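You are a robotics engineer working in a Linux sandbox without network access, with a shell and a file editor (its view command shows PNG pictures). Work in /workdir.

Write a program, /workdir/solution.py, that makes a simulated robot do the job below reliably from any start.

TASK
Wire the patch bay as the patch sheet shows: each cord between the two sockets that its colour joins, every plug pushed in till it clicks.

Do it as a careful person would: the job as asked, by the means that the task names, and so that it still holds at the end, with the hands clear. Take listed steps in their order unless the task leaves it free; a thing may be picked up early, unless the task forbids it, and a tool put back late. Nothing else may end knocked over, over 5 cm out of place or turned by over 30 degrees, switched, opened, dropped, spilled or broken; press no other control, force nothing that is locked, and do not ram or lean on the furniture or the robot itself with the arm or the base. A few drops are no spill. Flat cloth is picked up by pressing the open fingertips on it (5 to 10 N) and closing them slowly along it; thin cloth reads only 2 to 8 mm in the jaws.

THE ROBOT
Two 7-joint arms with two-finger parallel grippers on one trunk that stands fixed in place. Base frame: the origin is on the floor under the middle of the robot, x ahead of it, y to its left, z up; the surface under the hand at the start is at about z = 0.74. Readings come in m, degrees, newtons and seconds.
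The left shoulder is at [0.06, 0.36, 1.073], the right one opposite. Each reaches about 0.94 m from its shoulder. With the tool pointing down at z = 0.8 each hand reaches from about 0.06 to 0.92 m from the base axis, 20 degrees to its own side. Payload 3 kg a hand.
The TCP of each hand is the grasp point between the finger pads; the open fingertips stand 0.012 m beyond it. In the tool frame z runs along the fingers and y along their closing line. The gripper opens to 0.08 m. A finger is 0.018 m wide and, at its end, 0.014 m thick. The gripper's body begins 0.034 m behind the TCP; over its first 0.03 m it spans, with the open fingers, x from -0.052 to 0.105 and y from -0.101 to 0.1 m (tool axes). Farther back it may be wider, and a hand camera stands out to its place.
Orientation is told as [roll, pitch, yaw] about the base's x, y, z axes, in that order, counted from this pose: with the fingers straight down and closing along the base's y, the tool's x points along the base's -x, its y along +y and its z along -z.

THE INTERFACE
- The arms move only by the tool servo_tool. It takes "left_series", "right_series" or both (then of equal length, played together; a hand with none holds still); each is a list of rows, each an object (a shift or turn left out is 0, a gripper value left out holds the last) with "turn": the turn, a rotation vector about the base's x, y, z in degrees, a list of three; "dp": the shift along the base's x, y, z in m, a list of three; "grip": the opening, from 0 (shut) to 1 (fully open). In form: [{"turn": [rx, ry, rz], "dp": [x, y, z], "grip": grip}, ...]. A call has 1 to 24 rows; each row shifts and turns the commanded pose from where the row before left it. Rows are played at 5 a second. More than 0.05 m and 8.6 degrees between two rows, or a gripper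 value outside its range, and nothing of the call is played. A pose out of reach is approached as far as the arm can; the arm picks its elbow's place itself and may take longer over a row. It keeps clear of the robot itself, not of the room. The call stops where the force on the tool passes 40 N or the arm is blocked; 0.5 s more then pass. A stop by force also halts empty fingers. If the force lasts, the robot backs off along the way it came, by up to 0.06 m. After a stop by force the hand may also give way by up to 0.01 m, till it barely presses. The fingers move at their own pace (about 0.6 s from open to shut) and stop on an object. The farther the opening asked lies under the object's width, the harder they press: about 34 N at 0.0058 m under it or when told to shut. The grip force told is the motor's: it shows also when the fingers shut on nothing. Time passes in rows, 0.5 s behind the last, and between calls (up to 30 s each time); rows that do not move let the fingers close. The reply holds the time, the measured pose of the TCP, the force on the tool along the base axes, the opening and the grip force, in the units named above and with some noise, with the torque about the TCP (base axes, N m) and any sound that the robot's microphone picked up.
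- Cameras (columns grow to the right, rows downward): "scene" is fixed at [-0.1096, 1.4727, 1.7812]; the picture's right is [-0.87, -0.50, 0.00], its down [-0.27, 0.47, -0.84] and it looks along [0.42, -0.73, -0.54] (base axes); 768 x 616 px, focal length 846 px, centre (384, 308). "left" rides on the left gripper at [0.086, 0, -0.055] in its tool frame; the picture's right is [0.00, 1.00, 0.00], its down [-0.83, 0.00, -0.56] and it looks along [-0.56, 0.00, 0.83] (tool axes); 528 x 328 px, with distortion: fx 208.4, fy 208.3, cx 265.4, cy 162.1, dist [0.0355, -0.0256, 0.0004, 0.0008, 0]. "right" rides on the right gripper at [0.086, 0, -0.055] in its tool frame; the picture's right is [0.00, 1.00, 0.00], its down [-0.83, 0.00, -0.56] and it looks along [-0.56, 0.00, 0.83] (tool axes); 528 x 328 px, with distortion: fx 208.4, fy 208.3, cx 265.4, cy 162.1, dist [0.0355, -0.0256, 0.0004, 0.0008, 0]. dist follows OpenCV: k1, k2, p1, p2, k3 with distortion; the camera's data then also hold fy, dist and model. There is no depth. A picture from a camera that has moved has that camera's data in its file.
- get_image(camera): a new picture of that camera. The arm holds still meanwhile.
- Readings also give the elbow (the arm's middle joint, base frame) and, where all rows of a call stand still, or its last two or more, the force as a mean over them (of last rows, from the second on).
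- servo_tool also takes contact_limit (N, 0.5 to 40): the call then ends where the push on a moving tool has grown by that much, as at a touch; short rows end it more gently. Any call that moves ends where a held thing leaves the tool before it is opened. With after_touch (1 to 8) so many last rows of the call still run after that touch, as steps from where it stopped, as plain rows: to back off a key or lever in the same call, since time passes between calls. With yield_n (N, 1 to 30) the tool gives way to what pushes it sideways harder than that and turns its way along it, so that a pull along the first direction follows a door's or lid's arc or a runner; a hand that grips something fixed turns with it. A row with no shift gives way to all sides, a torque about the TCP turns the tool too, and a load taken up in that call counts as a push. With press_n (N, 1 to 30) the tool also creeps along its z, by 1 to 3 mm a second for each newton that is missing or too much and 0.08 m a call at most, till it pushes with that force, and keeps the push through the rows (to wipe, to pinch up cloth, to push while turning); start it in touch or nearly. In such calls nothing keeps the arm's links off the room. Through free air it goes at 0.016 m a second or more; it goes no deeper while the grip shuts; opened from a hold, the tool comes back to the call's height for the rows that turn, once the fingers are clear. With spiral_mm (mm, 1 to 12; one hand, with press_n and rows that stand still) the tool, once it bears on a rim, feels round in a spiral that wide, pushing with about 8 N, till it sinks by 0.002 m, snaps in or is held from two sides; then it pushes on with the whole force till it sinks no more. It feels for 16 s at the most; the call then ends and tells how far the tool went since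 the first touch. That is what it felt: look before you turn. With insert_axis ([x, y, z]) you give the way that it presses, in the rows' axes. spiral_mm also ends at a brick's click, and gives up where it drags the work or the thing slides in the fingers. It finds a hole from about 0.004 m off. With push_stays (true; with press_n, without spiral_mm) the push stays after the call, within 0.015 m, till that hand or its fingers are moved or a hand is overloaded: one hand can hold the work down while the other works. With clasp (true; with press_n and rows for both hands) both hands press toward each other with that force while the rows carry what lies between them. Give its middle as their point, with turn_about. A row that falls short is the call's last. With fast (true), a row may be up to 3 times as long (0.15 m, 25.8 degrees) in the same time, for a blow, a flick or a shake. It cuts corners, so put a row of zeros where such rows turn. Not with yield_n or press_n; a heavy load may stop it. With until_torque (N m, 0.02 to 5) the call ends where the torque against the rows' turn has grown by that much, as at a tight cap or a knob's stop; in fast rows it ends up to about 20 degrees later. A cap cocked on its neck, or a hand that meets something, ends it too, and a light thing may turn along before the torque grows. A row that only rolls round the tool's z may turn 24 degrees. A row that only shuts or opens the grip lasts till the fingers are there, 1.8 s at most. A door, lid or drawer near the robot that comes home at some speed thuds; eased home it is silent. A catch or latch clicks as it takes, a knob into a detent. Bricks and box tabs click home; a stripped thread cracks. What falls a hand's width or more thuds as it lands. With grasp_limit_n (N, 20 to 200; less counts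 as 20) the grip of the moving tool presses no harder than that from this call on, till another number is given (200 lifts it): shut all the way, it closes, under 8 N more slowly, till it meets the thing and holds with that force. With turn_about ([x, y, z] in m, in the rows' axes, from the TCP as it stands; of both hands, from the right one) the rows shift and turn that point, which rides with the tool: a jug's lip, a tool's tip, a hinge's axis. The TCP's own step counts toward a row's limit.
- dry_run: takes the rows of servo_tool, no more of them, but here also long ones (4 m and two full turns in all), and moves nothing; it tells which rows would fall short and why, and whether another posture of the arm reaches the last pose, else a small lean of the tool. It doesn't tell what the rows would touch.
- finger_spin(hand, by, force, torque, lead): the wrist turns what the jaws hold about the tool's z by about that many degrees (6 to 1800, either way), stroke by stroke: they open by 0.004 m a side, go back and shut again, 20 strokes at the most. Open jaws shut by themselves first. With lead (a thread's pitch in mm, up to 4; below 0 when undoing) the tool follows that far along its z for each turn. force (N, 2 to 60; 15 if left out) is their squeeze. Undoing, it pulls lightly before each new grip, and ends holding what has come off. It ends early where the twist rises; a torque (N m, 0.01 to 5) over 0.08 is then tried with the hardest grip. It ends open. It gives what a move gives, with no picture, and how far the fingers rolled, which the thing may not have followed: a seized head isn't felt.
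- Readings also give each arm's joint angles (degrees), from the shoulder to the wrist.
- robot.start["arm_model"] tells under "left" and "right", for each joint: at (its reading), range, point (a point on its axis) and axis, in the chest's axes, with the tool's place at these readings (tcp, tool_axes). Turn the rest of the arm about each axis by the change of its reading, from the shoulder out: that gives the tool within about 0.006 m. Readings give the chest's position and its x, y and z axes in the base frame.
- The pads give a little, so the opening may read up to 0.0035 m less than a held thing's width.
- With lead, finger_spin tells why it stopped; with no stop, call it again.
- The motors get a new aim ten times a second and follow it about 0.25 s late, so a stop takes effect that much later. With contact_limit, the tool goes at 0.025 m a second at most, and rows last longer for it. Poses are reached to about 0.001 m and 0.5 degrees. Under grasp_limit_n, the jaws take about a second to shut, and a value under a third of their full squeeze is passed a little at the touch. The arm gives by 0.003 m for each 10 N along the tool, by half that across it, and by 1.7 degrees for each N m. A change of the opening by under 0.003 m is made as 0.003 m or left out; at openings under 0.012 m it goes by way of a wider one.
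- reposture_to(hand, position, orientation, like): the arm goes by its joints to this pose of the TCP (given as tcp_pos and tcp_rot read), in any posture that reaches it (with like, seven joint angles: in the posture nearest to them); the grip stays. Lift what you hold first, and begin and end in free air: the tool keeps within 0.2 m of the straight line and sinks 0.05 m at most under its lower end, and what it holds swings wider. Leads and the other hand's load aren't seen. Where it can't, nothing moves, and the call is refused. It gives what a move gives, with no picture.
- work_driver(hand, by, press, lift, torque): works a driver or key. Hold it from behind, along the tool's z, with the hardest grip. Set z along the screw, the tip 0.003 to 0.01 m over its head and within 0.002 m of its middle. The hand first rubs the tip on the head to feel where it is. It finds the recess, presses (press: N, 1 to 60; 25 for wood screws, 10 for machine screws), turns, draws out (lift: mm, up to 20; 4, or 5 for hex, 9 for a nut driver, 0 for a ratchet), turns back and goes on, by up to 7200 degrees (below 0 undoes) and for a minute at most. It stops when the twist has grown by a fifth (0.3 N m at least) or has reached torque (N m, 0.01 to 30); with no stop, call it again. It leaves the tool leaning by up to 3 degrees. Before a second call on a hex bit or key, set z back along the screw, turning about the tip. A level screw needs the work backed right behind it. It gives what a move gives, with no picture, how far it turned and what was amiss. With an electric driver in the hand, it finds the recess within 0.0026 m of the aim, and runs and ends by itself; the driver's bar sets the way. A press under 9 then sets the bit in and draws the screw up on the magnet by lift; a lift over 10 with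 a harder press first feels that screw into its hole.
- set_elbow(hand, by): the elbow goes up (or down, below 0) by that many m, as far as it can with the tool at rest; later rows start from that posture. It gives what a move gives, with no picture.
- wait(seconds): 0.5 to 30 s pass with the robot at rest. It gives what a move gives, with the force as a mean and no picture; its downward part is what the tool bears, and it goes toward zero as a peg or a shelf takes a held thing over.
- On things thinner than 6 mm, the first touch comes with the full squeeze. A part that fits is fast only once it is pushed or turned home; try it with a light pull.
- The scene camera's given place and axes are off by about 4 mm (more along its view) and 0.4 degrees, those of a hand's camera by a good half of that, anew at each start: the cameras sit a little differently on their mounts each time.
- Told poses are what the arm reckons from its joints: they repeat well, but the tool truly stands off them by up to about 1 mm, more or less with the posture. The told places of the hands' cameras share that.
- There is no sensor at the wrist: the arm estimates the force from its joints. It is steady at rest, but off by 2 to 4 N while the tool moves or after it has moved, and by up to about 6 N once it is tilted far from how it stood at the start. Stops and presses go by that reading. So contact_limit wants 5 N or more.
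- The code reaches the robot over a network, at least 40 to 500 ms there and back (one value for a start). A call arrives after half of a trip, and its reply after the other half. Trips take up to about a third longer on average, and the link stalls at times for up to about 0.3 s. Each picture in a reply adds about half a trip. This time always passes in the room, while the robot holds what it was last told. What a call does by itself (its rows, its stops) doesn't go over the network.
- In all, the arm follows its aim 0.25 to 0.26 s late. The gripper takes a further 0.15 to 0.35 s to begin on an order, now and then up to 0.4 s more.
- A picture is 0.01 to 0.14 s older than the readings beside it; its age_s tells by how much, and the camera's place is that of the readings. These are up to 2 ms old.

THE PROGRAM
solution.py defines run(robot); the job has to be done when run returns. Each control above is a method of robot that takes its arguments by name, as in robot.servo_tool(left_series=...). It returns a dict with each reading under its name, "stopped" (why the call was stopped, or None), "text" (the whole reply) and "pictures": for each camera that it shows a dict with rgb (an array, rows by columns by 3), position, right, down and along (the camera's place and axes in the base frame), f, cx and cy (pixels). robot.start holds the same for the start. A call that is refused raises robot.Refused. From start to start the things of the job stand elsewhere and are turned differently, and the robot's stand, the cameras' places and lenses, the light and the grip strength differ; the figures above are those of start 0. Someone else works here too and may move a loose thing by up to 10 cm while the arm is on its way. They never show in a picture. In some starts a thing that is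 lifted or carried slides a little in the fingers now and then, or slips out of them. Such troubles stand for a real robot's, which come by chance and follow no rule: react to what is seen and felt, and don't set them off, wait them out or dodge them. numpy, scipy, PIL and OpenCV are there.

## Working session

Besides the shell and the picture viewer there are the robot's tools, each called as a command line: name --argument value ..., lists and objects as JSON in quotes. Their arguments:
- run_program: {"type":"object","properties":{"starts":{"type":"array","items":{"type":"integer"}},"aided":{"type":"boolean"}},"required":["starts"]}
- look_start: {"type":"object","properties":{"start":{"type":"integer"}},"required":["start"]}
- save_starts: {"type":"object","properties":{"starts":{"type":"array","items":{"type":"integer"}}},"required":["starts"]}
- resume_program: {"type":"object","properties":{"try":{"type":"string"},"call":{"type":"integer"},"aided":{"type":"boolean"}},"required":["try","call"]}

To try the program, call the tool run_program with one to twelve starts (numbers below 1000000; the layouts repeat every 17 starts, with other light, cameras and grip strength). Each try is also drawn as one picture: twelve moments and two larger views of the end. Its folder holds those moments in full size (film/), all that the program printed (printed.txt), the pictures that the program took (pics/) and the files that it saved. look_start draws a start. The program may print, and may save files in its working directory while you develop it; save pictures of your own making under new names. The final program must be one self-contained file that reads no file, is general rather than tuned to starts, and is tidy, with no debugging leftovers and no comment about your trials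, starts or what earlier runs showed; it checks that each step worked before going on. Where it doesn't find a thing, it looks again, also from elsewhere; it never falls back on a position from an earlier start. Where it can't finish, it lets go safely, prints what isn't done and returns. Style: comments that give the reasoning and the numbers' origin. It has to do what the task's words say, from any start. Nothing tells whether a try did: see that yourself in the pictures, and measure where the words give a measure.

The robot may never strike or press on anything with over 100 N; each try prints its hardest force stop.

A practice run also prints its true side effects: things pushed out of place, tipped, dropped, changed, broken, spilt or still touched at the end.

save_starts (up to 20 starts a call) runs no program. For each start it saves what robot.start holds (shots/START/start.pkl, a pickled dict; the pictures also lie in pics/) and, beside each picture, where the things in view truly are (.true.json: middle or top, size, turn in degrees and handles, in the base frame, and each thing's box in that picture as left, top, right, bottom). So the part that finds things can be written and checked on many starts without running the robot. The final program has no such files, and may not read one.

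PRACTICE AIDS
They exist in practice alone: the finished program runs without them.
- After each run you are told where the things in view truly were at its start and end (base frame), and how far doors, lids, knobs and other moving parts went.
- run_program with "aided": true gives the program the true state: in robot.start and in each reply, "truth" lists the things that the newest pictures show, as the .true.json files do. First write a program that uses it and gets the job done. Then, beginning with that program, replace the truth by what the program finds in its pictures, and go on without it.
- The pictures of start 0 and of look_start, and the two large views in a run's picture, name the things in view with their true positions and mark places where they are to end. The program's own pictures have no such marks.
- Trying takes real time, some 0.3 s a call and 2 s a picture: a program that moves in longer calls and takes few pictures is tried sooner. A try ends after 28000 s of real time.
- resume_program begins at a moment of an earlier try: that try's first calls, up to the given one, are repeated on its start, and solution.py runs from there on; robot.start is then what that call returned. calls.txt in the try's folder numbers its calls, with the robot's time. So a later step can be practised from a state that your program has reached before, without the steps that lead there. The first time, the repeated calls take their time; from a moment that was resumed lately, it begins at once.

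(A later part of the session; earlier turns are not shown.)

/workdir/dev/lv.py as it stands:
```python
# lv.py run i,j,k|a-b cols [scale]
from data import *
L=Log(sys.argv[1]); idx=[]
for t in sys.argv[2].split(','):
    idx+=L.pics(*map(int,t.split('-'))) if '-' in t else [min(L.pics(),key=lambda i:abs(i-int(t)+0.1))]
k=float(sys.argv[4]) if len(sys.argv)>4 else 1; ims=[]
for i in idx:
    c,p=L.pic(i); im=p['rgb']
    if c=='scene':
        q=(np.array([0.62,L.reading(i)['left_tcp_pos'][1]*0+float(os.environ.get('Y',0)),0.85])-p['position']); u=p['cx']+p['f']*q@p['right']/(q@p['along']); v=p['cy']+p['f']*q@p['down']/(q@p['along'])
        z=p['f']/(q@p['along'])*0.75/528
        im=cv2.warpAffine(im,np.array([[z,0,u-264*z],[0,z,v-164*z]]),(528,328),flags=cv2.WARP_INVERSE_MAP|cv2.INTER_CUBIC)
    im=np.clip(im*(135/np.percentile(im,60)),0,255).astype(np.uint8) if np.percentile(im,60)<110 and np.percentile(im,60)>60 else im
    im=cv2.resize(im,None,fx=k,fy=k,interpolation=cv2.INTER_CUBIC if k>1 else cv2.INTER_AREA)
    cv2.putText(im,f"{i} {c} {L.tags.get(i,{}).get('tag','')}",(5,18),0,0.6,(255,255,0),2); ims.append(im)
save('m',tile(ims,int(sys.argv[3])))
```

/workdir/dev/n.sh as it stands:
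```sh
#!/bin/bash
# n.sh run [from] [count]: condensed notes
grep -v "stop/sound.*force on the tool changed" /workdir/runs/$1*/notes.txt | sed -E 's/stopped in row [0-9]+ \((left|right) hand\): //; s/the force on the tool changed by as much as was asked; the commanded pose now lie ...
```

run_program --starts '[0,3,5,7,9,13]' --aided true

```text
start 0: the program ran to its end; ended at 513 s after 264 calls; force stops 0; side effects: pb green b is still touched; pb blue cord is still touched; picture: runs/012_start0/film.png
truly, at the start (base frame, m): green patch cord middle [0.548, 0.263, 0.744]; green cord plug middle [0.44, 0.234, 0.747], turned 58.0 degrees; green cord plug middle [0.463, 0.269, 0.747], turned 63.0 degrees; red patch cord middle [0.63, 0.46, 0.743]; red cord plug middle [0.514, 0.408, 0.747], turned -76.0 degrees; red cord plug middle [0.503, 0.448, 0.747], turned 105.0 degrees; white patch cord middle [0.813, 0.55, 0.743]; white cord plug middle [0.686, 0.532, 0.747], turned 90.0 degrees; white cord plug middle [0.687, 0.574, 0.747], turned -92.0 degrees; blue patch cord middle [0.606, -0.113, 0.744]; blue cord plug middle [0.493, -0.139, 0.747], turned -68.0 degrees; blue cord plug middle [0.477, -0.101, 0.747], turned 113.0 degrees; orange patch cord middle [0.604, -0.218, 0.743]; orange cord plug middle [0.487, -0.268, 0.747], turned -77.0 degrees; orange cord plug middle [0.477, -0.228, 0.747], turned 104.0 degrees; yellow patch cord middle [0.585, -0.418, 0.743]
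truly, at the end (base frame, m): green patch cord middle [0.645, 0.116, 0.809]; green cord plug middle [0.515, 0.211, 0.748], turned 1.0 degrees; green cord plug middle [0.688, 0.122, 0.832], turned -119.0 degrees; red patch cord middle [0.63, 0.46, 0.743]; red cord plug middle [0.514, 0.408, 0.747], turned -76.0 degrees; red cord plug middle [0.503, 0.448, 0.747], turned 105.0 degrees; white patch cord middle [0.813, 0.55, 0.743]; white cord plug middle [0.686, 0.532, 0.747], turned 90.0 degrees; white cord plug middle [0.687, 0.574, 0.747], turned -92.0 degrees; blue patch cord middle [0.702, 0.144, 0.816]; blue cord plug middle [0.688, 0.078, 0.796], turned 105.0 degrees; blue cord plug middle [0.632, 0.207, 0.796], turned -151.0 degrees; orange patch cord middle [0.604, -0.218, 0.743]; orange cord plug middle [0.487, -0.268, 0.747], turned -77.0 degrees; orange cord plug middle [0.477, -0.228, 0.747], turned 104.0 degrees; yellow patch cord middle [0.585, -0.418, 0.743]
aborted

start 3: the program ran to its end; ended at 293 s after 165 calls; force stops 0; side effects: none; picture: runs/012_start3/film.png
truly, at the start (base frame, m): green patch cord middle [0.703, 0.161, 0.744]; green cord plug middle [0.579, 0.139, 0.747], turned -114.0 degrees; green cord plug middle [0.596, 0.178, 0.747], turned -114.0 degrees; red patch cord middle [0.69, 0.292, 0.743]; red cord plug middle [0.575, 0.237, 0.747], turned -74.0 degrees; red cord plug middle [0.563, 0.277, 0.747], turned 107.0 degrees; white patch cord middle [0.654, 0.388, 0.743]; white cord plug middle [0.528, 0.364, 0.747], turned 92.0 degrees; white cord plug middle [0.527, 0.406, 0.747], turned -89.0 degrees; blue patch cord middle [0.632, -0.269, 0.743]; blue cord plug middle [0.523, -0.301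, 0.747], turned -63.0 degrees; blue cord plug middle [0.504, -0.264, 0.747], turned 117.0 degrees; orange patch cord middle [0.768, -0.425, 0.743]; orange cord plug middle [0.64, -0.419, 0.747], turned -102.0 degrees; orange cord plug middle [0.649, -0.378, 0.747], turned 79.0 degrees; yellow patch cord middle [0.657, -0.422, 0.744]
truly, at the end (base frame, m): green patch cord middle [0.626, -0.052, 0.788]; green cord plug middle [0.738, -0.029, 0.796], turned 82.0 degrees; green cord plug middle [0.51, 0.042, 0.747], turned -111.0 degrees; red patch cord middle [0.69, 0.292, 0.743]; red cord plug middle [0.575, 0.237, 0.747], turned -74.0 degrees; red cord plug middle [0.563, 0.277, 0.747], turned 107.0 degrees; white patch cord middle [0.654, 0.388, 0.743]; white cord plug middle [0.528, 0.364, 0.747], turned 92.0 degrees; white cord plug middle [0.527, 0.406, 0.747], turned -89.0 degrees; blue patch cord middle [0.663, -0.019, 0.8]; blue cord plug middle [0.738, -0.072, 0.796], turned 118.0 degrees; blue cord plug middle [0.546, -0.133, 0.747], turned -20.0 degrees; orange patch cord middle [0.768, -0.425, 0.743]; orange cord plug middle [0.64, -0.419, 0.747], turned -102.0 degrees; orange cord plug middle [0.649, -0.378, 0.747], turned 79.0 degrees; yellow patch cord middle [0.657, -0.422, 0.744]
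aborted

start 5: the program ran to its end; ended at 345 s after 159 calls; force stops 0; side effects: none; picture: runs/012_start5/film.png
truly, at the start (base frame, m): green patch cord middle [0.627, 0.272, 0.743]; green cord plug middle [0.503, 0.24, 0.747], turned 96.0 degrees; green cord plug middle [0.499, 0.282, 0.747], turned -85.0 degrees; red patch cord middle [0.69, 0.328, 0.743]; red cord plug middle [0.562, 0.326, 0.747], turned -99.0 degrees; red cord plug middle [0.568, 0.367, 0.747], turned 82.0 degrees; white patch cord middle [0.582, 0.409, 0.743]; white cord plug middle [0.466, 0.351, 0.747], turned 96.0 degrees; white cord plug middle [0.462, 0.393, 0.747], turned -84.0 degrees; blue patch cord middle [0.561, -0.221, 0.744]; blue cord plug middle [0.437, -0.252, 0.747], turned 95.0 degrees; blue cord plug middle [0.434, -0.21, 0.747], turned 95.0 degrees; orange patch cord middle [0.625, -0.304, 0.743]; orange cord plug middle [0.508, -0.355, 0.747], turned -76.0 degrees; orange cord plug middle [0.498, -0.314, 0.747], turned 105.0 degrees; yellow patch cord middle [0.597, -0.404, 0.743]
truly, at the end (base frame, m): green patch cord middle [0.6, 0.016, 0.785]; green cord plug middle [0.553, 0.173, 0.747], turned 9.0 degrees; green cord plug middle [0.688, 0.021, 0.796], turned -126.0 degrees; red patch cord middle [0.691, 0.33, 0.743]; red cord plug middle [0.564, 0.327, 0.747], turned 86.0 degrees; red cord plug middle [0.568, 0.367, 0.747], turned 82.0 degrees; white patch cord middle [0.582, 0.409, 0.743]; white cord plug middle [0.466, 0.351, 0.747], turned 96.0 degrees; white cord plug middle [0.462, 0.393, 0.747], turned -84.0 degrees; blue patch cord middle [0.702, 0.071, 0.816]; blue cord plug middle [0.688, -0.022, 0.796],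 turned 135.0 degrees; blue cord plug middle [0.632, 0.107, 0.796], turned 15.0 degrees; orange patch cord middle [0.625, -0.304, 0.743]; orange cord plug middle [0.508, -0.355, 0.747], turned -76.0 degrees; orange cord plug middle [0.498, -0.314, 0.747], turned 105.0 degrees; yellow patch cord middle [0.597, -0.404, 0.743]
aborted

start 7: the program ran to its end; ended at 1809 s after 871 calls; force stops 2, the hardest at 40 N; side effects: pb orange b is still touched; picture: runs/012_start7/film.png
truly, at the start (base frame, m): green patch cord middle [0.663, 0.37, 0.743]; green cord plug middle [0.537, 0.348, 0.747], turned 6.0 degrees; green cord plug middle [0.537, 0.389, 0.748], turned -96.0 degrees; red patch cord middle [0.54, 0.352, 0.744]; red cord plug middle [0.416, 0.384, 0.747], turned -113.0 degrees; red cord plug middle [0.432, 0.422, 0.747], turned -113.0 degrees; white patch cord middle [0.581, 0.559, 0.743]; white cord plug middle [0.457, 0.527, 0.747], turned 96.0 degrees; white cord plug middle [0.454, 0.569, 0.747], turned -86.0 degrees; blue patch cord middle [0.672, -0.19, 0.743]; blue cord plug middle [0.545, -0.187, 0.747], turned 85.0 degrees; blue cord plug middle [0.551, -0.147, 0.747], turned 78.0 degrees; orange patch cord middle [0.712, -0.262, 0.743]; orange cord plug middle [0.582, -0.269, 0.747], turned 91.0 degrees; orange cord plug middle [0.591, -0.234, 0.747], turned -96.0 degrees; yellow patch cord middle [0.516, -0.277, 0.743]
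truly, at the end (base frame, m): green patch cord middle [0.66, 0.052, 0.839]; green cord plug middle [0.582, 0.036, 0.796], turned 96.0 degrees; green cord plug middle [0.638, 0.122, 0.796], turned -133.0 degrees; red patch cord middle [0.554, 0.181, 0.819]; red cord plug middle [0.433, 0.196, 0.747], turned -68.0 degrees; red cord plug middle [0.638, 0.25, 0.796], turned -101.0 degrees; white patch cord middle [0.556, 0.081, 0.794]; white cord plug middle [0.454, -0.019, 0.747], turned 121.0 degrees; white cord plug middle [0.638, 0.036, 0.796], turned 109.0 degrees; blue patch cord middle [0.666, 0.169, 0.838]; blue cord plug middle [0.638, 0.079, 0.796], turned 121.0 degrees; blue cord plug middle [0.582, 0.207, 0.796], turned -12.0 degrees; orange patch cord middle [0.711, -0.263, 0.743]; orange cord plug middle [0.582, -0.268, 0.747], turned -96.0 degrees; orange cord plug middle [0.589, -0.243, 0.747], turned -91.0 degrees; yellow patch cord middle [0.568, 0.172, 0.834]
aborted

start 9: the program ran to its end; ended at 773 s after 330 calls; force stops 0; side effects: none; picture: runs/012_start9/film.png
truly, at the start (base frame, m): green patch cord middle [0.563, 0.183, 0.743]; green cord plug middle [0.447, 0.132, 0.747], turned 106.0 degrees; green cord plug middle [0.437, 0.164, 0.747], turned -76.0 degrees; red patch cord middle [0.532, 0.214, 0.746]; red cord plug middle [0.4, 0.232, 0.747], turned -104.0 degrees; red cord plug middle [0.424, 0.274, 0.747], turned -106.0 degrees; white patch cord middle [0.546, 0.346, 0.743]; white cord plug middle [0.421, 0.319, 0.747], turned 93.0 degrees; white cord plug middle [0.419, 0.361, 0.747], turned -88.0 degrees; blue patch cord middle [0.566, -0.212, 0.776]; blue cord plug middle [0.463, -0.263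, 0.747], turned 112.0 degrees; blue cord plug middle [0.447, -0.224, 0.747], turned 112.0 degrees; orange patch cord middle [0.752, -0.336, 0.743]; orange cord plug middle [0.626, -0.356, 0.747], turned -91.0 degrees; orange cord plug middle [0.626, -0.314, 0.747], turned 90.0 degrees; yellow patch cord middle [0.53, -0.531, 0.743]
truly, at the end (base frame, m): green patch cord middle [0.523, 0.009, 0.799]; green cord plug middle [0.638, -0.028, 0.796], turned -123.0 degrees; green cord plug middle [0.441, -0.022, 0.747], turned 88.0 degrees; red patch cord middle [0.543, 0.234, 0.743]; red cord plug middle [0.417, 0.235, 0.747], turned 88.0 degrees; red cord plug middle [0.421, 0.273, 0.747], turned 80.0 degrees; white patch cord middle [0.546, 0.346, 0.743]; white cord plug middle [0.421, 0.319, 0.747], turned 93.0 degrees; white cord plug middle [0.419, 0.361, 0.747], turned -88.0 degrees; blue patch cord middle [0.608, -0.02, 0.834]; blue cord plug middle [0.582, 0.057, 0.796], turned -25.0 degrees; blue cord plug middle [0.638, -0.072, 0.796], turned 120.0 degrees; orange patch cord middle [0.752, -0.336, 0.743]; orange cord plug middle [0.626, -0.356, 0.747], turned -91.0 degrees; orange cord plug middle [0.626, -0.314, 0.747], turned 90.0 degrees; yellow patch cord middle [0.53, -0.531, 0.743]
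aborted

start 13: the program ran to its end; ended at 505 s after 252 calls; force stops 0; side effects: none; picture: runs/012_start13/film.png
truly, at the start (base frame, m): green patch cord middle [0.509, 0.328, 0.743]; green cord plug middle [0.396, 0.284, 0.747], turned 93.0 degrees; green cord plug middle [0.41, 0.324, 0.747], turned 72.0 degrees; red patch cord middle [0.753, 0.504, 0.743]; red cord plug middle [0.626, 0.486, 0.747], turned -92.0 degrees; red cord plug middle [0.627, 0.528, 0.747], turned 89.0 degrees; white patch cord middle [0.681, 0.6, 0.743]; white cord plug middle [0.554, 0.586, 0.747], turned 87.0 degrees; white cord plug middle [0.557, 0.628, 0.747], turned -94.0 degrees; blue patch cord middle [0.609, -0.092, 0.746]; blue cord plug middle [0.491, -0.063, 0.747], turned -105.0 degrees; blue cord plug middle [0.5, -0.022, 0.747], turned -110.0 degrees; orange patch cord middle [0.544, -0.114, 0.744]; orange cord plug middle [0.434, -0.176, 0.747], turned 82.0 degrees; orange cord plug middle [0.419, -0.141, 0.747], turned 112.0 degrees; yellow patch cord middle [0.486, -0.191, 0.745]
truly, at the end (base frame, m): green patch cord middle [0.529, 0.194, 0.802]; green cord plug middle [0.638, 0.172, 0.796], turned 108.0 degrees; green cord plug middle [0.414, 0.125, 0.747], turned 90.0 degrees; red patch cord middle [0.753, 0.504, 0.743]; red cord plug middle [0.626, 0.486, 0.747], turned -92.0 degrees; red cord plug middle [0.627, 0.528, 0.747], turned 89.0 degrees; white patch cord middle [0.681, 0.6, 0.743]; white cord plug middle [0.554, 0.586, 0.747], turned 87.0 degrees; white cord plug middle [0.557, 0.628, 0.747], turned -94.0 degrees; blue patch cord middle [0.554, 0.123, 0.792]; blue cord plug middle [0.638, 0.129, 0.796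], turned 136.0 degrees; blue cord plug middle [0.536, -0.037, 0.747], turned 21.0 degrees; orange patch cord middle [0.544, -0.114, 0.744]; orange cord plug middle [0.434, -0.177, 0.747], turned 89.0 degrees; orange cord plug middle [0.419, -0.141, 0.747], turned 111.0 degrees; yellow patch cord middle [0.486, -0.191, 0.744]
aborted
```

```bash
cd /workdir && for s in 0 3 5 7 9 13; do echo "== $s"; grep PRINT runs/012_start$s/notes.txt | sed -E 's/.*PRINT Trying again: //' | cut -c1-110 | uniq -c; done; bash dev/n.sh 012_start5 0 50 "true grasped|out \("
```

```text
== 0
      2 there is no room to take a green plug.
      5 the green plug sat askew in the fingers.
      2 there is no room to take a green plug.
      1 the green plug has slid in the fingers.
== 3
      2 the blue plug sat askew in the fingers.
      2 there is no room to take a blue plug.
      1 the blue plug sat askew in the fingers.
      2 there is no room to take a blue plug.
      1 the blue plug sat askew in the fingers.
      2 there is no room to take a blue plug.
== 5
      2 there is no room to take a green plug.
      1 the green plug sat askew in the fingers.
      2 there is no room to take a green plug.
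      1 the green plug sat askew in the fingers.
      2 there is no room to take a green plug.
      1 the green plug sat askew in the fingers.
      1 there is no room to take a green plug.
== 7
      1 the blue plug sat askew in the fingers.
      1 the left hand did not arrive (out of reach).
      1 the white plug sat askew in the fingers.
      1 the yellow plug sat askew in the fingers.
      1 the red plug did not go in.
      3 the red plug sat askew in the fingers.
      2 the fingers met something on their way to the orange plug.
== 9
      5 the green plug sat askew in the fingers.
      2 there is no room to take a green plug.
      1 the green plug did not go in.
      1 the fingers met something on their way to the green plug.
      1 the green plug sat askew in the fingers.
== 13
      7 the blue plug sat askew in the fingers.
      1 the left hand did not arrive (out of reach).
      2 there is no room to take a blue plug.
#30 t56 plan green (0, 3) (([.509 .282 .747], 185, 7.46e-08, .789), ([.512 .240 .747], 185, -3.13e-08, .774)) left 5.14 50 .028 3.34 None (-128, 2.45)
#32 t60 close left .833 [.000 0 0] .208
#36 t65 grip .013 [2.4 .092 1.5]
#43 t84 pin [.037 -.093 -.250]
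#43 t84   true hover [.900 -.800 1.4] 1 0
#44 t88 peck 0 .011 
#45 t98 press SANK [-.000 -.001 0 .100 -2.6 .200] snap
#56 t122 plan blue (0, 4) (([.442 -.209 .747], 184, 2.28e-07, .812), ([.445 -.251 .747], 185, 8.13e-08, .77)) right 5.08 44 .028 3.45 blue (135, 2.18)
#58 t126 close right .778 [-.000 0 0] .623
#62 t133 grip .013 [.257 -.335 -.500]
#68 t149 pin [.071 .126 0]
#68 t149   true hover [.500 .100 .400] 0 0
#69 t154 peck 0 .010 
#70 t162 press SANK [.001 .001 -.001 -1.1 -.999 1.5] snap
#79 t179 plan blue (1, 1) (([.634 -.223 .763], 287, -.363, .682)) right 96.6 50 .028 3.16 None (30, 4.61)
#81 t186 close right .666 [.000 -.001 0] 5.47
#86 t192 grip .013 [-.575 .498 -.250]
#91 t204 pin [.094 -.234 0]
#91 t204   true hover [1.3 -.800 -.500] 7 0
#92 t207 peck 0 .028 
#94 t211 peck .004 .020 
#95 t220 press SANK [.000 .001 0 .100 -.243 -1.2] snap
#105 t242 PRINT Trying again: there is no room to take a green plug.
#109 t249 PRINT Trying again: there is no room to take a green plug.
#115 t262 grip .012 [-10.3 3.7 -7.2]
#117 t267 PRINT Trying again: the green plug sat askew in the fingers.
#123 t277 PRINT Trying again: there is no room to take a green plug.
#127 t283 PRINT Trying again: there is no room to take a green plug.
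#133 t296 grip .013 [-10.6 4.2 -11.8]
#135 t300 PRINT Trying again: the green plug sat askew in the fingers.
#141 t311 PRINT Trying again: there is no room to take a green plug.
#145 t317 PRINT Trying again: there is no room to take a green plug.
#151 t330 grip .012 [-10.4 3.4 -13.0]
#153 t334 PRINT Trying again: the green plug sat askew in the fingers.
#159 t345 PRINT Trying again: there is no room to take a green plug.
#159 t345 real 479 s
```

```bash
cd /workdir && python dev/lv.py 012_start5 43,54,56,68,77,79,91,103,105 3; for s in 0 3 7 9 13; do echo == $s; bash dev/n.sh 012_start$s 0 400 | grep -E " (plan|grip|rest) " | sed -E 's/, [-0-9.]+e-0[0-9]//g' | head -11 | cut -c1-170; done
```

```text
== 0
#30 t49 plan green (0, 3) (([.448 .229 .747], 147, .867), ([.471 .264 .747], 147, -2.35e-11, .864)) left -33.4 50 .028 1.91 None (-128, 2.47)
#36 t59 grip .013 [.755 .562 .250]
#63 t109 plan blue (0, 4) (([.485 -.097 .747], 203, .828), ([.501 -.136 .747], 202, .818)) right 22.2 70 .028 .0039 None None
#69 t118 grip .013 [-.064 -.036 -1.0]
#70 t120 rest [.370 -.080 .747] [-.173 -.984 0] 2.09
#80 t141 plan blue (0, 4) (([.414 .159 .747], 140, .81), ([.364 -.081 .747], 244, .792)) right 63.9 40.5 .028 5.51 blue (120, 1.89)
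#87 t152 grip .012 [.339 -.939 -.250]
#103 t201 plan blue (1, 1) (([.489 .032 .749], 222, -.137, .822)) left 42.4 57 .028 3.03 None (-75, 5.01)
#109 t210 grip .012 [-.286 .325 -1.2]
#142 t288 grip .013 None
#157 t321 plan green (1, 5) (([.495 .202 .747], 108, .874)) left -72 110 .028 6.79 green None
== 3
#29 t43 plan green (0, 3) (([.588 .135 .747], 156, .868), ([.605 .174 .747], 156, .858)) right -24.4 90 .028 4.49 green None
#37 t58 grip .013 [-2.0 -.048 -3.0]
#38 t60 rest [.370 -.080 .747] [-.766 -.642 0] 1.39
#48 t80 plan green (0, 3) (([.373 -.119 .747], 285, .847)) left 105 40.5 .028 8.69 green (-112, 2.92)
#56 t96 grip .013 [.267 -.368 -.250]
#76 t144 plan blue (0, 4) (([.512 -.261 .747], 207, .838), ([.531 -.298 .747], 207, .83)) right 27 44 .028 2.46 None (120, 3)
#83 t154 grip .013 [.132 -.716 -.250]
#99 t191 plan blue (1, 1) (([.549 -.126 .747], 247, .843)) right 67.1 110 .028 5.54 blue None
#105 t200 grip .013 [-8.1 -.215 -11.0]
#113 t211 plan blue (1, 1) (([.548 -.125 .747], 248, .844)) right 68.4 110 .028 12.3 blue None
#119 t221 grip .013 [-7.4 -.145 -10.0]
== 7
#30 t49 plan green (0, 3) (([.546 .347 .747], 181, .793), ([.546 .389 .747], 179, .658)) left -1.06 70 .028 8.65 red None
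#40 t65 grip .013 [-.194 .147 -1.2]
#41 t67 rest [.615 .440 .747] [-1.0 0 0] 1.24
#52 t89 plan green (0, 3) (([.486 .357 .747], 152, .873), ([.506 .417 .747], 151, .863)) left -28.7 44 .028 3.18 green (-128, 1.88)
#58 t98 grip .013 [.774 -.410 0]
#78 t160 plan blue (0, 4) (([.557 -.149 .749], 166, -.137, .823), ([.552 -.188 .747], 175, .782)) right -5.42 40.5 .021 6.28 blue (128, 1.73)
#84 t169 grip .013 [.315 -.230 -.250]
#103 t217 plan blue (1, 1) (([.540 -.108 .747], 278, .734)) right 97.9 110 .028 4.48 blue None
#111 t234 grip .012 [-9.7 1.1 -12.8]
#119 t246 plan blue (1, 1) (([.539 -.109 .749], 279, -.121, .842)) right 99.5 110 .028 8.82 None None
#125 t257 grip .013 None
== 9
#30 t43 plan green (0, 3) (([.446 .166 .747], 197, .832), ([.456 .134 .747], 195, .813)) left 17.3 50 .021 8.63 green (-128, 2.48)
#36 t51 grip .013 [1.1 .324 .250]
#56 t98 plan blue (0, 4) (([.455 -.220 .747], 201, .821), ([.470 -.260 .747], 202, .812)) right 21.4 90 .028 .0099 None None
#62 t106 grip .013 [-2.3 .218 -3.5]
#63 t108 rest [.615 -.440 .747] [-1.0 0 0] 2.41
#74 t129 plan blue (0, 4) (([.610 -.439 .747], 193, .848)) right 13.2 44 .028 1.75 None (135, 5.47)
#80 t136 grip .013 [.439 .158 -.250]
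#100 t185 plan blue (1, 1) (([.476 -.106 .754], 231, -.311, .783)) left 42.4 57 .028 .485 None (-75, 5.36)
#108 t199 grip .013 [1.3 .491 -.500]
#130 t245 plan green (1, 5) (([.450 .081 .747], 120, .856)) left -60.3 110 .028 5.55 green None
#136 t255 grip .013 [-8.2 -.601 -11.2]
== 13
#29 t47 plan green (0, 3) (([.406 .280 .747], 160, .859), ([.420 .320 .747], 160, .859)) right -19.9 44 .028 2.41 None (120, 2.12)
#37 t63 grip .013 [1.0 -.145 .250]
#54 t132 plan blue (0, 4) (([.509 -.026 .747], 160, .767), ([.501 -.066 .747], 165, .756)) left -14.7 110 .028 5.69 blue None
#62 t148 grip .013 [-6.1 -.281 -8.5]
#71 t162 plan blue (0, 4) (([.510 -.026 .747], 160, .761), ([.500 -.066 .747], 166, .733)) left -20.3 110 .028 5.42 blue None
#79 t178 grip .013 [-6.2 -.369 -8.2]
#88 t193 plan blue (0, 4) (([.510 -.026 .747], 162, .741), ([.501 -.066 .747], 166, .728)) left -14.3 110 .028 11 blue None
#96 t208 grip .013 [-6.7 -.231 -9.3]
#107 t225 plan blue (0, 4) (([.509 -.026 .747], 162, .726), ([.501 -.065 .747], 166, .717)) left -18.2 110 .028 12.4 blue None
#115 t240 grip .013 [-6.6 -.364 -8.8]
#124 t253 plan blue (0, 4) (([.509 -.027 .747], 162, .726), ([.501 -.065 .747], 166, .705)) left -14.4 110 .028 17.6 blue None
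```

View /workdir/v/m.png

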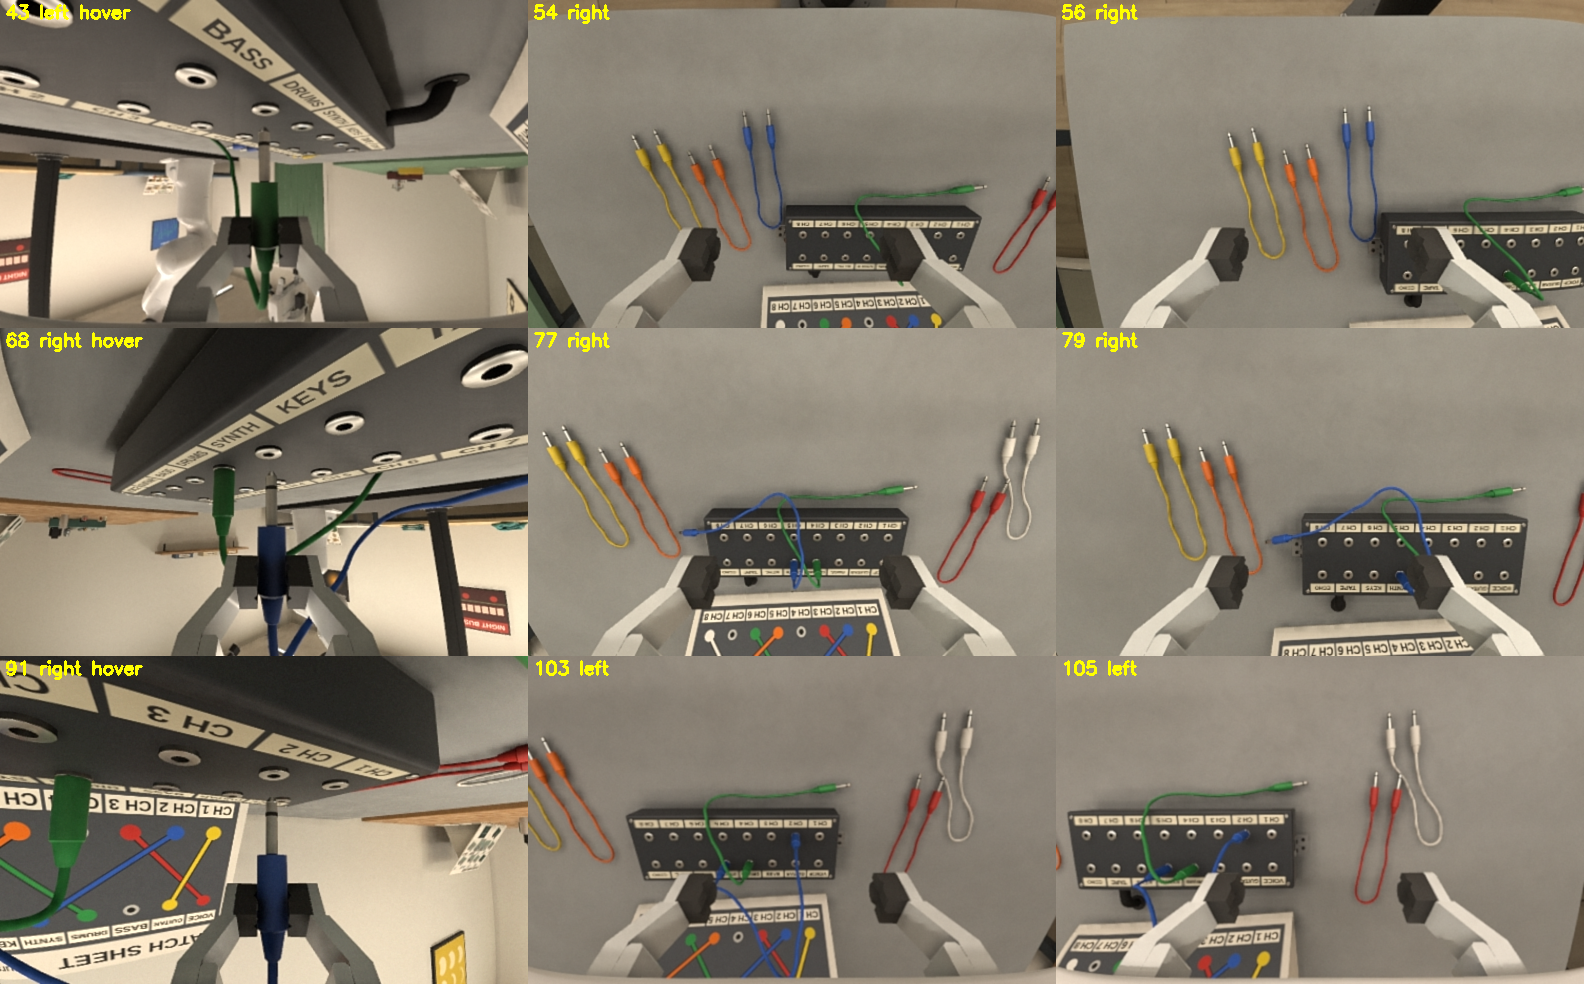

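```bash
cd /workdir && bash dev/n.sh 012_start7 119 900 | grep -E " (plan|rest|press|PRINT|peck) " | sed -E 's/, [-0-9.]+e-0[0-9]//g; s/ \.028//; s/press SANK \[[^]]*\]/press/; s/ t[0-9]+//' | awk '/peck/{printf "%s ", $4; next} /press/{print $2,$NF; next} {print}' | head -75 | cut -c1-150
```

```text
#119 plan blue (1, 1) (([.539 -.109 .749], 279, -.121, .842)) right 99.5 110 8.82 None None
#126 rest [.405 .040 .747] [-.939 -.342 0] 1.95
#138 plan blue (1, 1) (([.403 .041 .747], 221, .798)) right 40.8 44 2.57 None (30, 2.55)
.010 press press
press snap
#162 plan green (1, 5) (([.404 .169 .747], 140, .821)) right -40.1 44 2.42 None (52.5, 4.5)
.029 .030 .029 .011 press snap
#196 plan white (0, 5) (([.462 .569 .747], 184, .772), ([.466 .527 .747], 185, .767)) left 5.45 90 2.11 None None
#203 rest [.370 -.320 .747] [-.766 .642 0] 2.71
#207 PRINT Trying again: the left hand did not arrive (out of reach).
#207 rest [.405 .120 .747] [-.173 .984 0] 1.59
#218 plan white (0, 5) (([.319 -.062 .747], 215, .89), ([.401 .120 .749], 96.7, -.159, .805)) right 35.1 44 4.3 white (120, 2.98)
.010 press snap
#244 plan white (1, 7) (([.458 .007 .747], 212, .895)) left 32.2 90 4.39 white None
#252 rest [.405 -.040 .747] [-.939 -.342 0] 1.32
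#263 plan white (1, 7) (([.461 -.006 .747], 213, .908)) right 33.3 110 3.63 white None
#271 PRINT Trying again: the white plug sat askew in the fingers.
#277 plan white (1, 7) (([.460 -.006 .747], 213, .898)) left 33.1 90 6.72 white None
#285 rest [.405 -.040 .747] [-.939 -.342 0] 1.32
#295 plan white (1, 7) (([.458 -.012 .747], 214, .902)) left 34 90 5.37 white None
#303 rest [.405 -.040 .747] [-.939 -.342 0] 1.32
#313 plan white (1, 7) (([.459 -.013 .747], 214, .883)) left 34.3 90 6.32 white None
#322 rest [.405 -.040 .747] [-.939 -.342 0] 1.32
#332 plan white (1, 7) (([.458 -.015 .747], 214, .909)) left 34 90 5.97 white None
#340 rest [.405 -.040 .747] [-.939 -.342 0] 1.32
#350 plan white (1, 7) (([.458 -.014 .747], 214, .904)) left 34.2 90 5.47 white None
#358 rest [.405 -.040 .747] [-.939 -.342 0] 1.32
#368 plan white (1, 7) (([.457 -.014 .747], 214, .907)) left 33.6 90 7.18 white None
#377 rest [.405 -.040 .747] [-.939 -.342 0] 1.32
#387 plan white (1, 7) (([.458 -.013 .747], 213, .886)) left 32.9 90 6.59 white None
#395 rest [.405 -.040 .747] [-.939 -.342 0] 1.32
#405 plan white (1, 7) (([.460 -.013 .747], 214, .894)) left 34.1 90 6.48 white None
#413 rest [.405 -.040 .747] [-.939 -.342 0] 1.32
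#423 plan white (1, 7) (([.459 -.014 .747], 215, .899)) left 34.8 90 6.54 white None
#432 rest [.405 -.040 .747] [-.939 -.342 0] 1.32
#442 plan white (1, 7) (([.459 -.011 .747], 213, .903)) left 33.2 90 6.72 white None
#450 rest [.405 -.040 .747] [-.939 -.342 0] 1.32
#461 plan white (1, 7) (([.460 -.013 .747], 214, .887)) left 34.5 90 5.95 white None
#469 rest [.405 -.040 .747] [-.939 -.342 0] 1.32
#479 plan white (1, 7) (([.461 -.012 .747], 214, .891)) left 34.2 90 7.48 white None
#488 rest [.405 -.040 .747] [-.939 -.342 0] 1.32
#498 plan yellow (0, 1) (([.405 -.260 .747], 176, .797), ([.407 -.218 .747], 178, .784)) left -2.09 50 5.16 yellow (-97.5, 1.91)
.010 press snap
#525 plan yellow (1, 0) (([.465 .291 .749], 126, -.163, .728)) left -54 90 2.95 yellow None
#534 PRINT Trying again: the yellow plug sat askew in the fingers.
#540 plan yellow (1, 0) (([.464 .291 .749], 126, -.183, .702)) left -54.3 57 6.83 None (-97.5, 3.24)
.030 .030 .021 press snap
#566 plan red (0, 0) (([.613 .438 .749], 183, -.145, .803), ([.924 .324 .747], 313, .578)) left 3.29 40.5 2.1 None (-112, .844)
.010 press snap
#589 plan red (1, 2) (([.417 .272 .749], 141, -.184, .788)) right -39 36 5.78 None (7.5, 5.57)
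.024 .024 .024 .024 press 0]
press -.500]
press press
033 press press
press 0]
press 0]
033 press press
press press
press press
#627 PRINT Trying again: the red plug did not go in.
#639 plan red (1, 2) (([.444 .134 .747], 239, .785)) right 58.5 110 4.14 red None
#649 PRINT Trying again: the red plug sat askew in the fingers.
#656 plan red (1, 2) (([.444 .134 .747], 238, .754)) left 58.5 90 9.56 red None
#663 rest [.405 .200 .747] [-.939 .342 0] 2.37
#673 plan red (1, 2) (([.448 .189 .747], 210, .799)) right 30.3 110 2.93 red None
#684 PRINT Trying again: the red plug sat askew in the fingers.
#691 plan red (1, 2) (([.448 .189 .747], 210, .794)) left 30.2 90 7.37 red None
#698 rest [.405 .200 .747] [-.939 .342 0] 2.37
#707 plan red (1, 2) (([.443 .198 .747], 207, .796)) left 27.4 90 9.31 red None
#714 rest [.405 .200 .747] [-.939 .342 0] 2.37
#723 plan red (1, 2) (([.439 .198 .747], 208, .796)) left 27.6 90 7.03 red None
#730 rest [.405 .200 .747] [-.939 .342 0] 2.35
#739 plan red (1, 2) (([.439 .196 .747], 207, .805)) left 27.5 90 6.18 red None
#746 rest [.405 .200 .747] [-.939 .342 0] 2.35
#755 plan red (1, 2) (([.437 .196 .747], 207, .802)) left 27.4 90 5.7 red None
```

```bash
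cd /workdir && wc -l src/*.py dev/wrap.py && cat src/10_base.py src/20_view.py
```

```text
   60 src/10_base.py
   86 src/20_view.py
  143 src/30_bay.py
   97 src/35_sheet.py
  273 src/40_plug.py
  139 src/50_arm.py
  185 src/60_plan.py
  127 src/70_rig.py
  480 src/80_job.py
   48 dev/wrap.py
 1638 total
import collections
import itertools

import cv2
import numpy as np
from scipy import ndimage, optimize
from scipy.spatial.transform import Rotation

# ---------------------------------------------------------------------------
# Geometry
# ---------------------------------------------------------------------------

UP = np.array([0.0, 0.0, 1.0])
FINGERS_DOWN = np.diag([-1.0, 1.0, -1.0])     # the tool's axes at roll = pitch = yaw = 0
SIDE = {"left": 1, "right": -1}               # sign of y on each hand's own side
CAMERA_AT = np.array([0.086, 0.0, -0.055])    # hand camera in the tool frame (data sheet)
TABLE = 0.74


def unit(v):
    v = np.asarray(v, float)
    return v / np.maximum(np.linalg.norm(v, axis=-1, keepdims=True), 1e-12)


def turn(axis, degrees):
    return Rotation.from_rotvec(unit(axis) * np.radians(degrees)).as_matrix()


def tool_axes(angles):
    """Tool orientation for (yaw, pitch, roll); a positive pitch lifts the camera and leans the hand away from it."""
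    return Rotation.from_euler("ZYX", angles, degrees=True).as_matrix() @ FINGERS_DOWN


def as_pose(hand, position, axes):
    """[x, y, z, yaw, pitch, roll], the yaw counted the way that the wrist turns: 60 +- 160 degrees inward."""
    angles = Rotation.from_matrix(axes @ FINGERS_DOWN).as_euler("ZYX", degrees=True)
    middle = -60 * SIDE[hand]
    angles[..., 0] = (angles[..., 0] - middle + 180) % 360 - 180 + middle
    return np.concatenate([position, angles], -1)


def shifted(pose, by):
    return pose + np.concatenate([by, np.zeros_like(by)], -1)


def heading(v):
    return np.degrees(np.arctan2(v[1], v[0]))


def angle_between(a, b):
    return np.degrees(np.arccos(np.clip(np.dot(unit(a), unit(b)), -1, 1)))


def grid(*axes):
    return np.stack(np.meshgrid(*axes, indexing="ij"), -1)


def tool_pose(reply, hand):
    axes = Rotation.from_euler("xyz", reply[hand + "_tcp_rot"], degrees=True).as_matrix()
    return np.array(reply[hand + "_tcp_pos"], float), axes @ FINGERS_DOWN


# ---------------------------------------------------------------------------
# Pictures
# ---------------------------------------------------------------------------

class View:
    """One picture of a hand camera, with its lens, its place and the hand's pose."""

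    def __init__(self, picture, hand, reading, mount):
        self.hand = hand
        self.rgb = np.asarray(picture["rgb"], np.float32)
        self.focal = np.array([picture["f"], picture.get("fy", picture["f"])])
        self.centre = np.array([picture["cx"], picture["cy"]])
        self.dist = np.array(picture.get("dist", np.zeros(5)), float)
        u, _, vt = np.linalg.svd(np.array([picture[k] for k in ("right", "down", "along")], float))
        self.told = np.array(picture["position"], float), u @ vt
        self.tcp, self.tool = tool_pose(reading, hand)
        self.opening = reading[hand + "_gripper_width"]
        self.remount(mount)
        self.free = self._unhidden()

    def remount(self, mount):
        """Correct the told camera pose by a shift (m) and a turn (rad) in the camera's axes."""
        place, axes = self.told
        self.place = place + mount[:3] @ axes
        self.axes = Rotation.from_rotvec(mount[3:]).as_matrix() @ axes

    def project(self, points):
        """Pixels of base-frame points; points behind or far beside the lens land off the picture."""
        p = (np.asarray(points) - self.place) @ self.axes.T
        depth = np.maximum(p[..., 2], 1e-4)
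        x, y = p[..., 0] / depth, p[..., 1] / depth
        r2 = np.minimum(x * x + y * y, 2.6)       # the polynomial folds back past the corners
        k1, k2, p1, p2, k3 = self.dist
        gain = 1 + r2 * (k1 + r2 * (k2 + r2 * k3))
        bent = np.stack([x * gain + 2 * p1 * x * y + p2 * (r2 + 2 * x * x),
                         y * gain + p1 * (r2 + 2 * y * y) + 2 * p2 * x * y], -1)
        return np.clip(bent * self.focal + self.centre, -3000, 3000)

    def rays(self, pixels):
        lens = np.array([[self.focal[0], 0, self.centre[0]], [0, self.focal[1], self.centre[1]], [0, 0, 1]])
        pixels = np.asarray(pixels, float)
        flat = cv2.undistortPoints(pixels.reshape(-1, 1, 2), lens, self.dist)[:, 0]
        return unit(np.c_[flat, np.ones(len(flat))] @ self.axes).reshape(*pixels.shape[:-1], 3)

    def at_height(self, pixels, z):
        rays = self.rays(pixels)
        return self.place + rays * ((z - self.place[2]) / np.minimum(rays[..., 2:], -1e-3))

    def on_plane(self, frame, axis, level=0.0):
        """For every pixel: where it looks at the plane on which a frame's coordinate `axis` is `level`, in that frame."""
        rows, columns = self.free.shape
        rays = self.rays(grid(np.arange(columns), np.arange(rows)).swapaxes(0, 1)) @ frame.axes
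        eye = frame.local(self.place)
        reach = (level - eye[axis]) / (rays[..., axis] + 1e-12)
        return eye + rays * np.where(reach > 0, reach, 1e3)[..., None]

    def look_up(self, image, points):
        """Values of a picture-sized array at base-frame points, 0 off the picture."""
        return sample(image, self.project(points))

    def _unhidden(self):
        """1 where the hand's own fingers and palm do not cover the picture."""
        mask = np.ones(self.rgb.shape[:2], np.uint8)
        for sign in (1, -1):
            for near, far in zip(FINGER_SECTIONS, FINGER_SECTIONS[1:]):
                corners = [(x, sign * (self.opening / 2 + y), z) for z, half, inner, outer in (near, far)
                           for x in (-half, half) for y in (inner, outer)]
                pixels = self.project(self.tcp + np.array(corners) @ self.tool.T)
                cv2.fillConvexPoly(mask, cv2.convexHull(np.round(pixels).astype(np.int32)), 0)
        mask[-8:] = 0
        return cv2.erode(mask, np.ones((5, 5), np.uint8)).astype(np.float32)


def sample(image, pixels):
    flat = pixels.reshape(-1, 2).astype(np.float32)
    padded = np.pad(flat, ((0, -len(flat) % 512), (0, 0))).reshape(-1, 512, 2)    # remap wants a 2-D map
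    values = cv2.remap(image, padded, None, cv2.INTER_LINEAR).reshape(-1, *image.shape[2:])
    return values[:len(flat)].reshape(*pixels.shape[:-1], *image.shape[2:])


# A finger's cross-sections from tip to root: z, half width, inner and outer y beyond half the opening.
FINGER_SECTIONS = [(0.012, 0.009, 0.0, 0.0145), (-0.007, 0.009, 0.0, 0.015),
                   (-0.009, 0.009, 0.007, 0.016), (-0.026, 0.0105, 0.012, 0.027),
                   (-0.045, 0.0105, 0.012, 0.027)]
```

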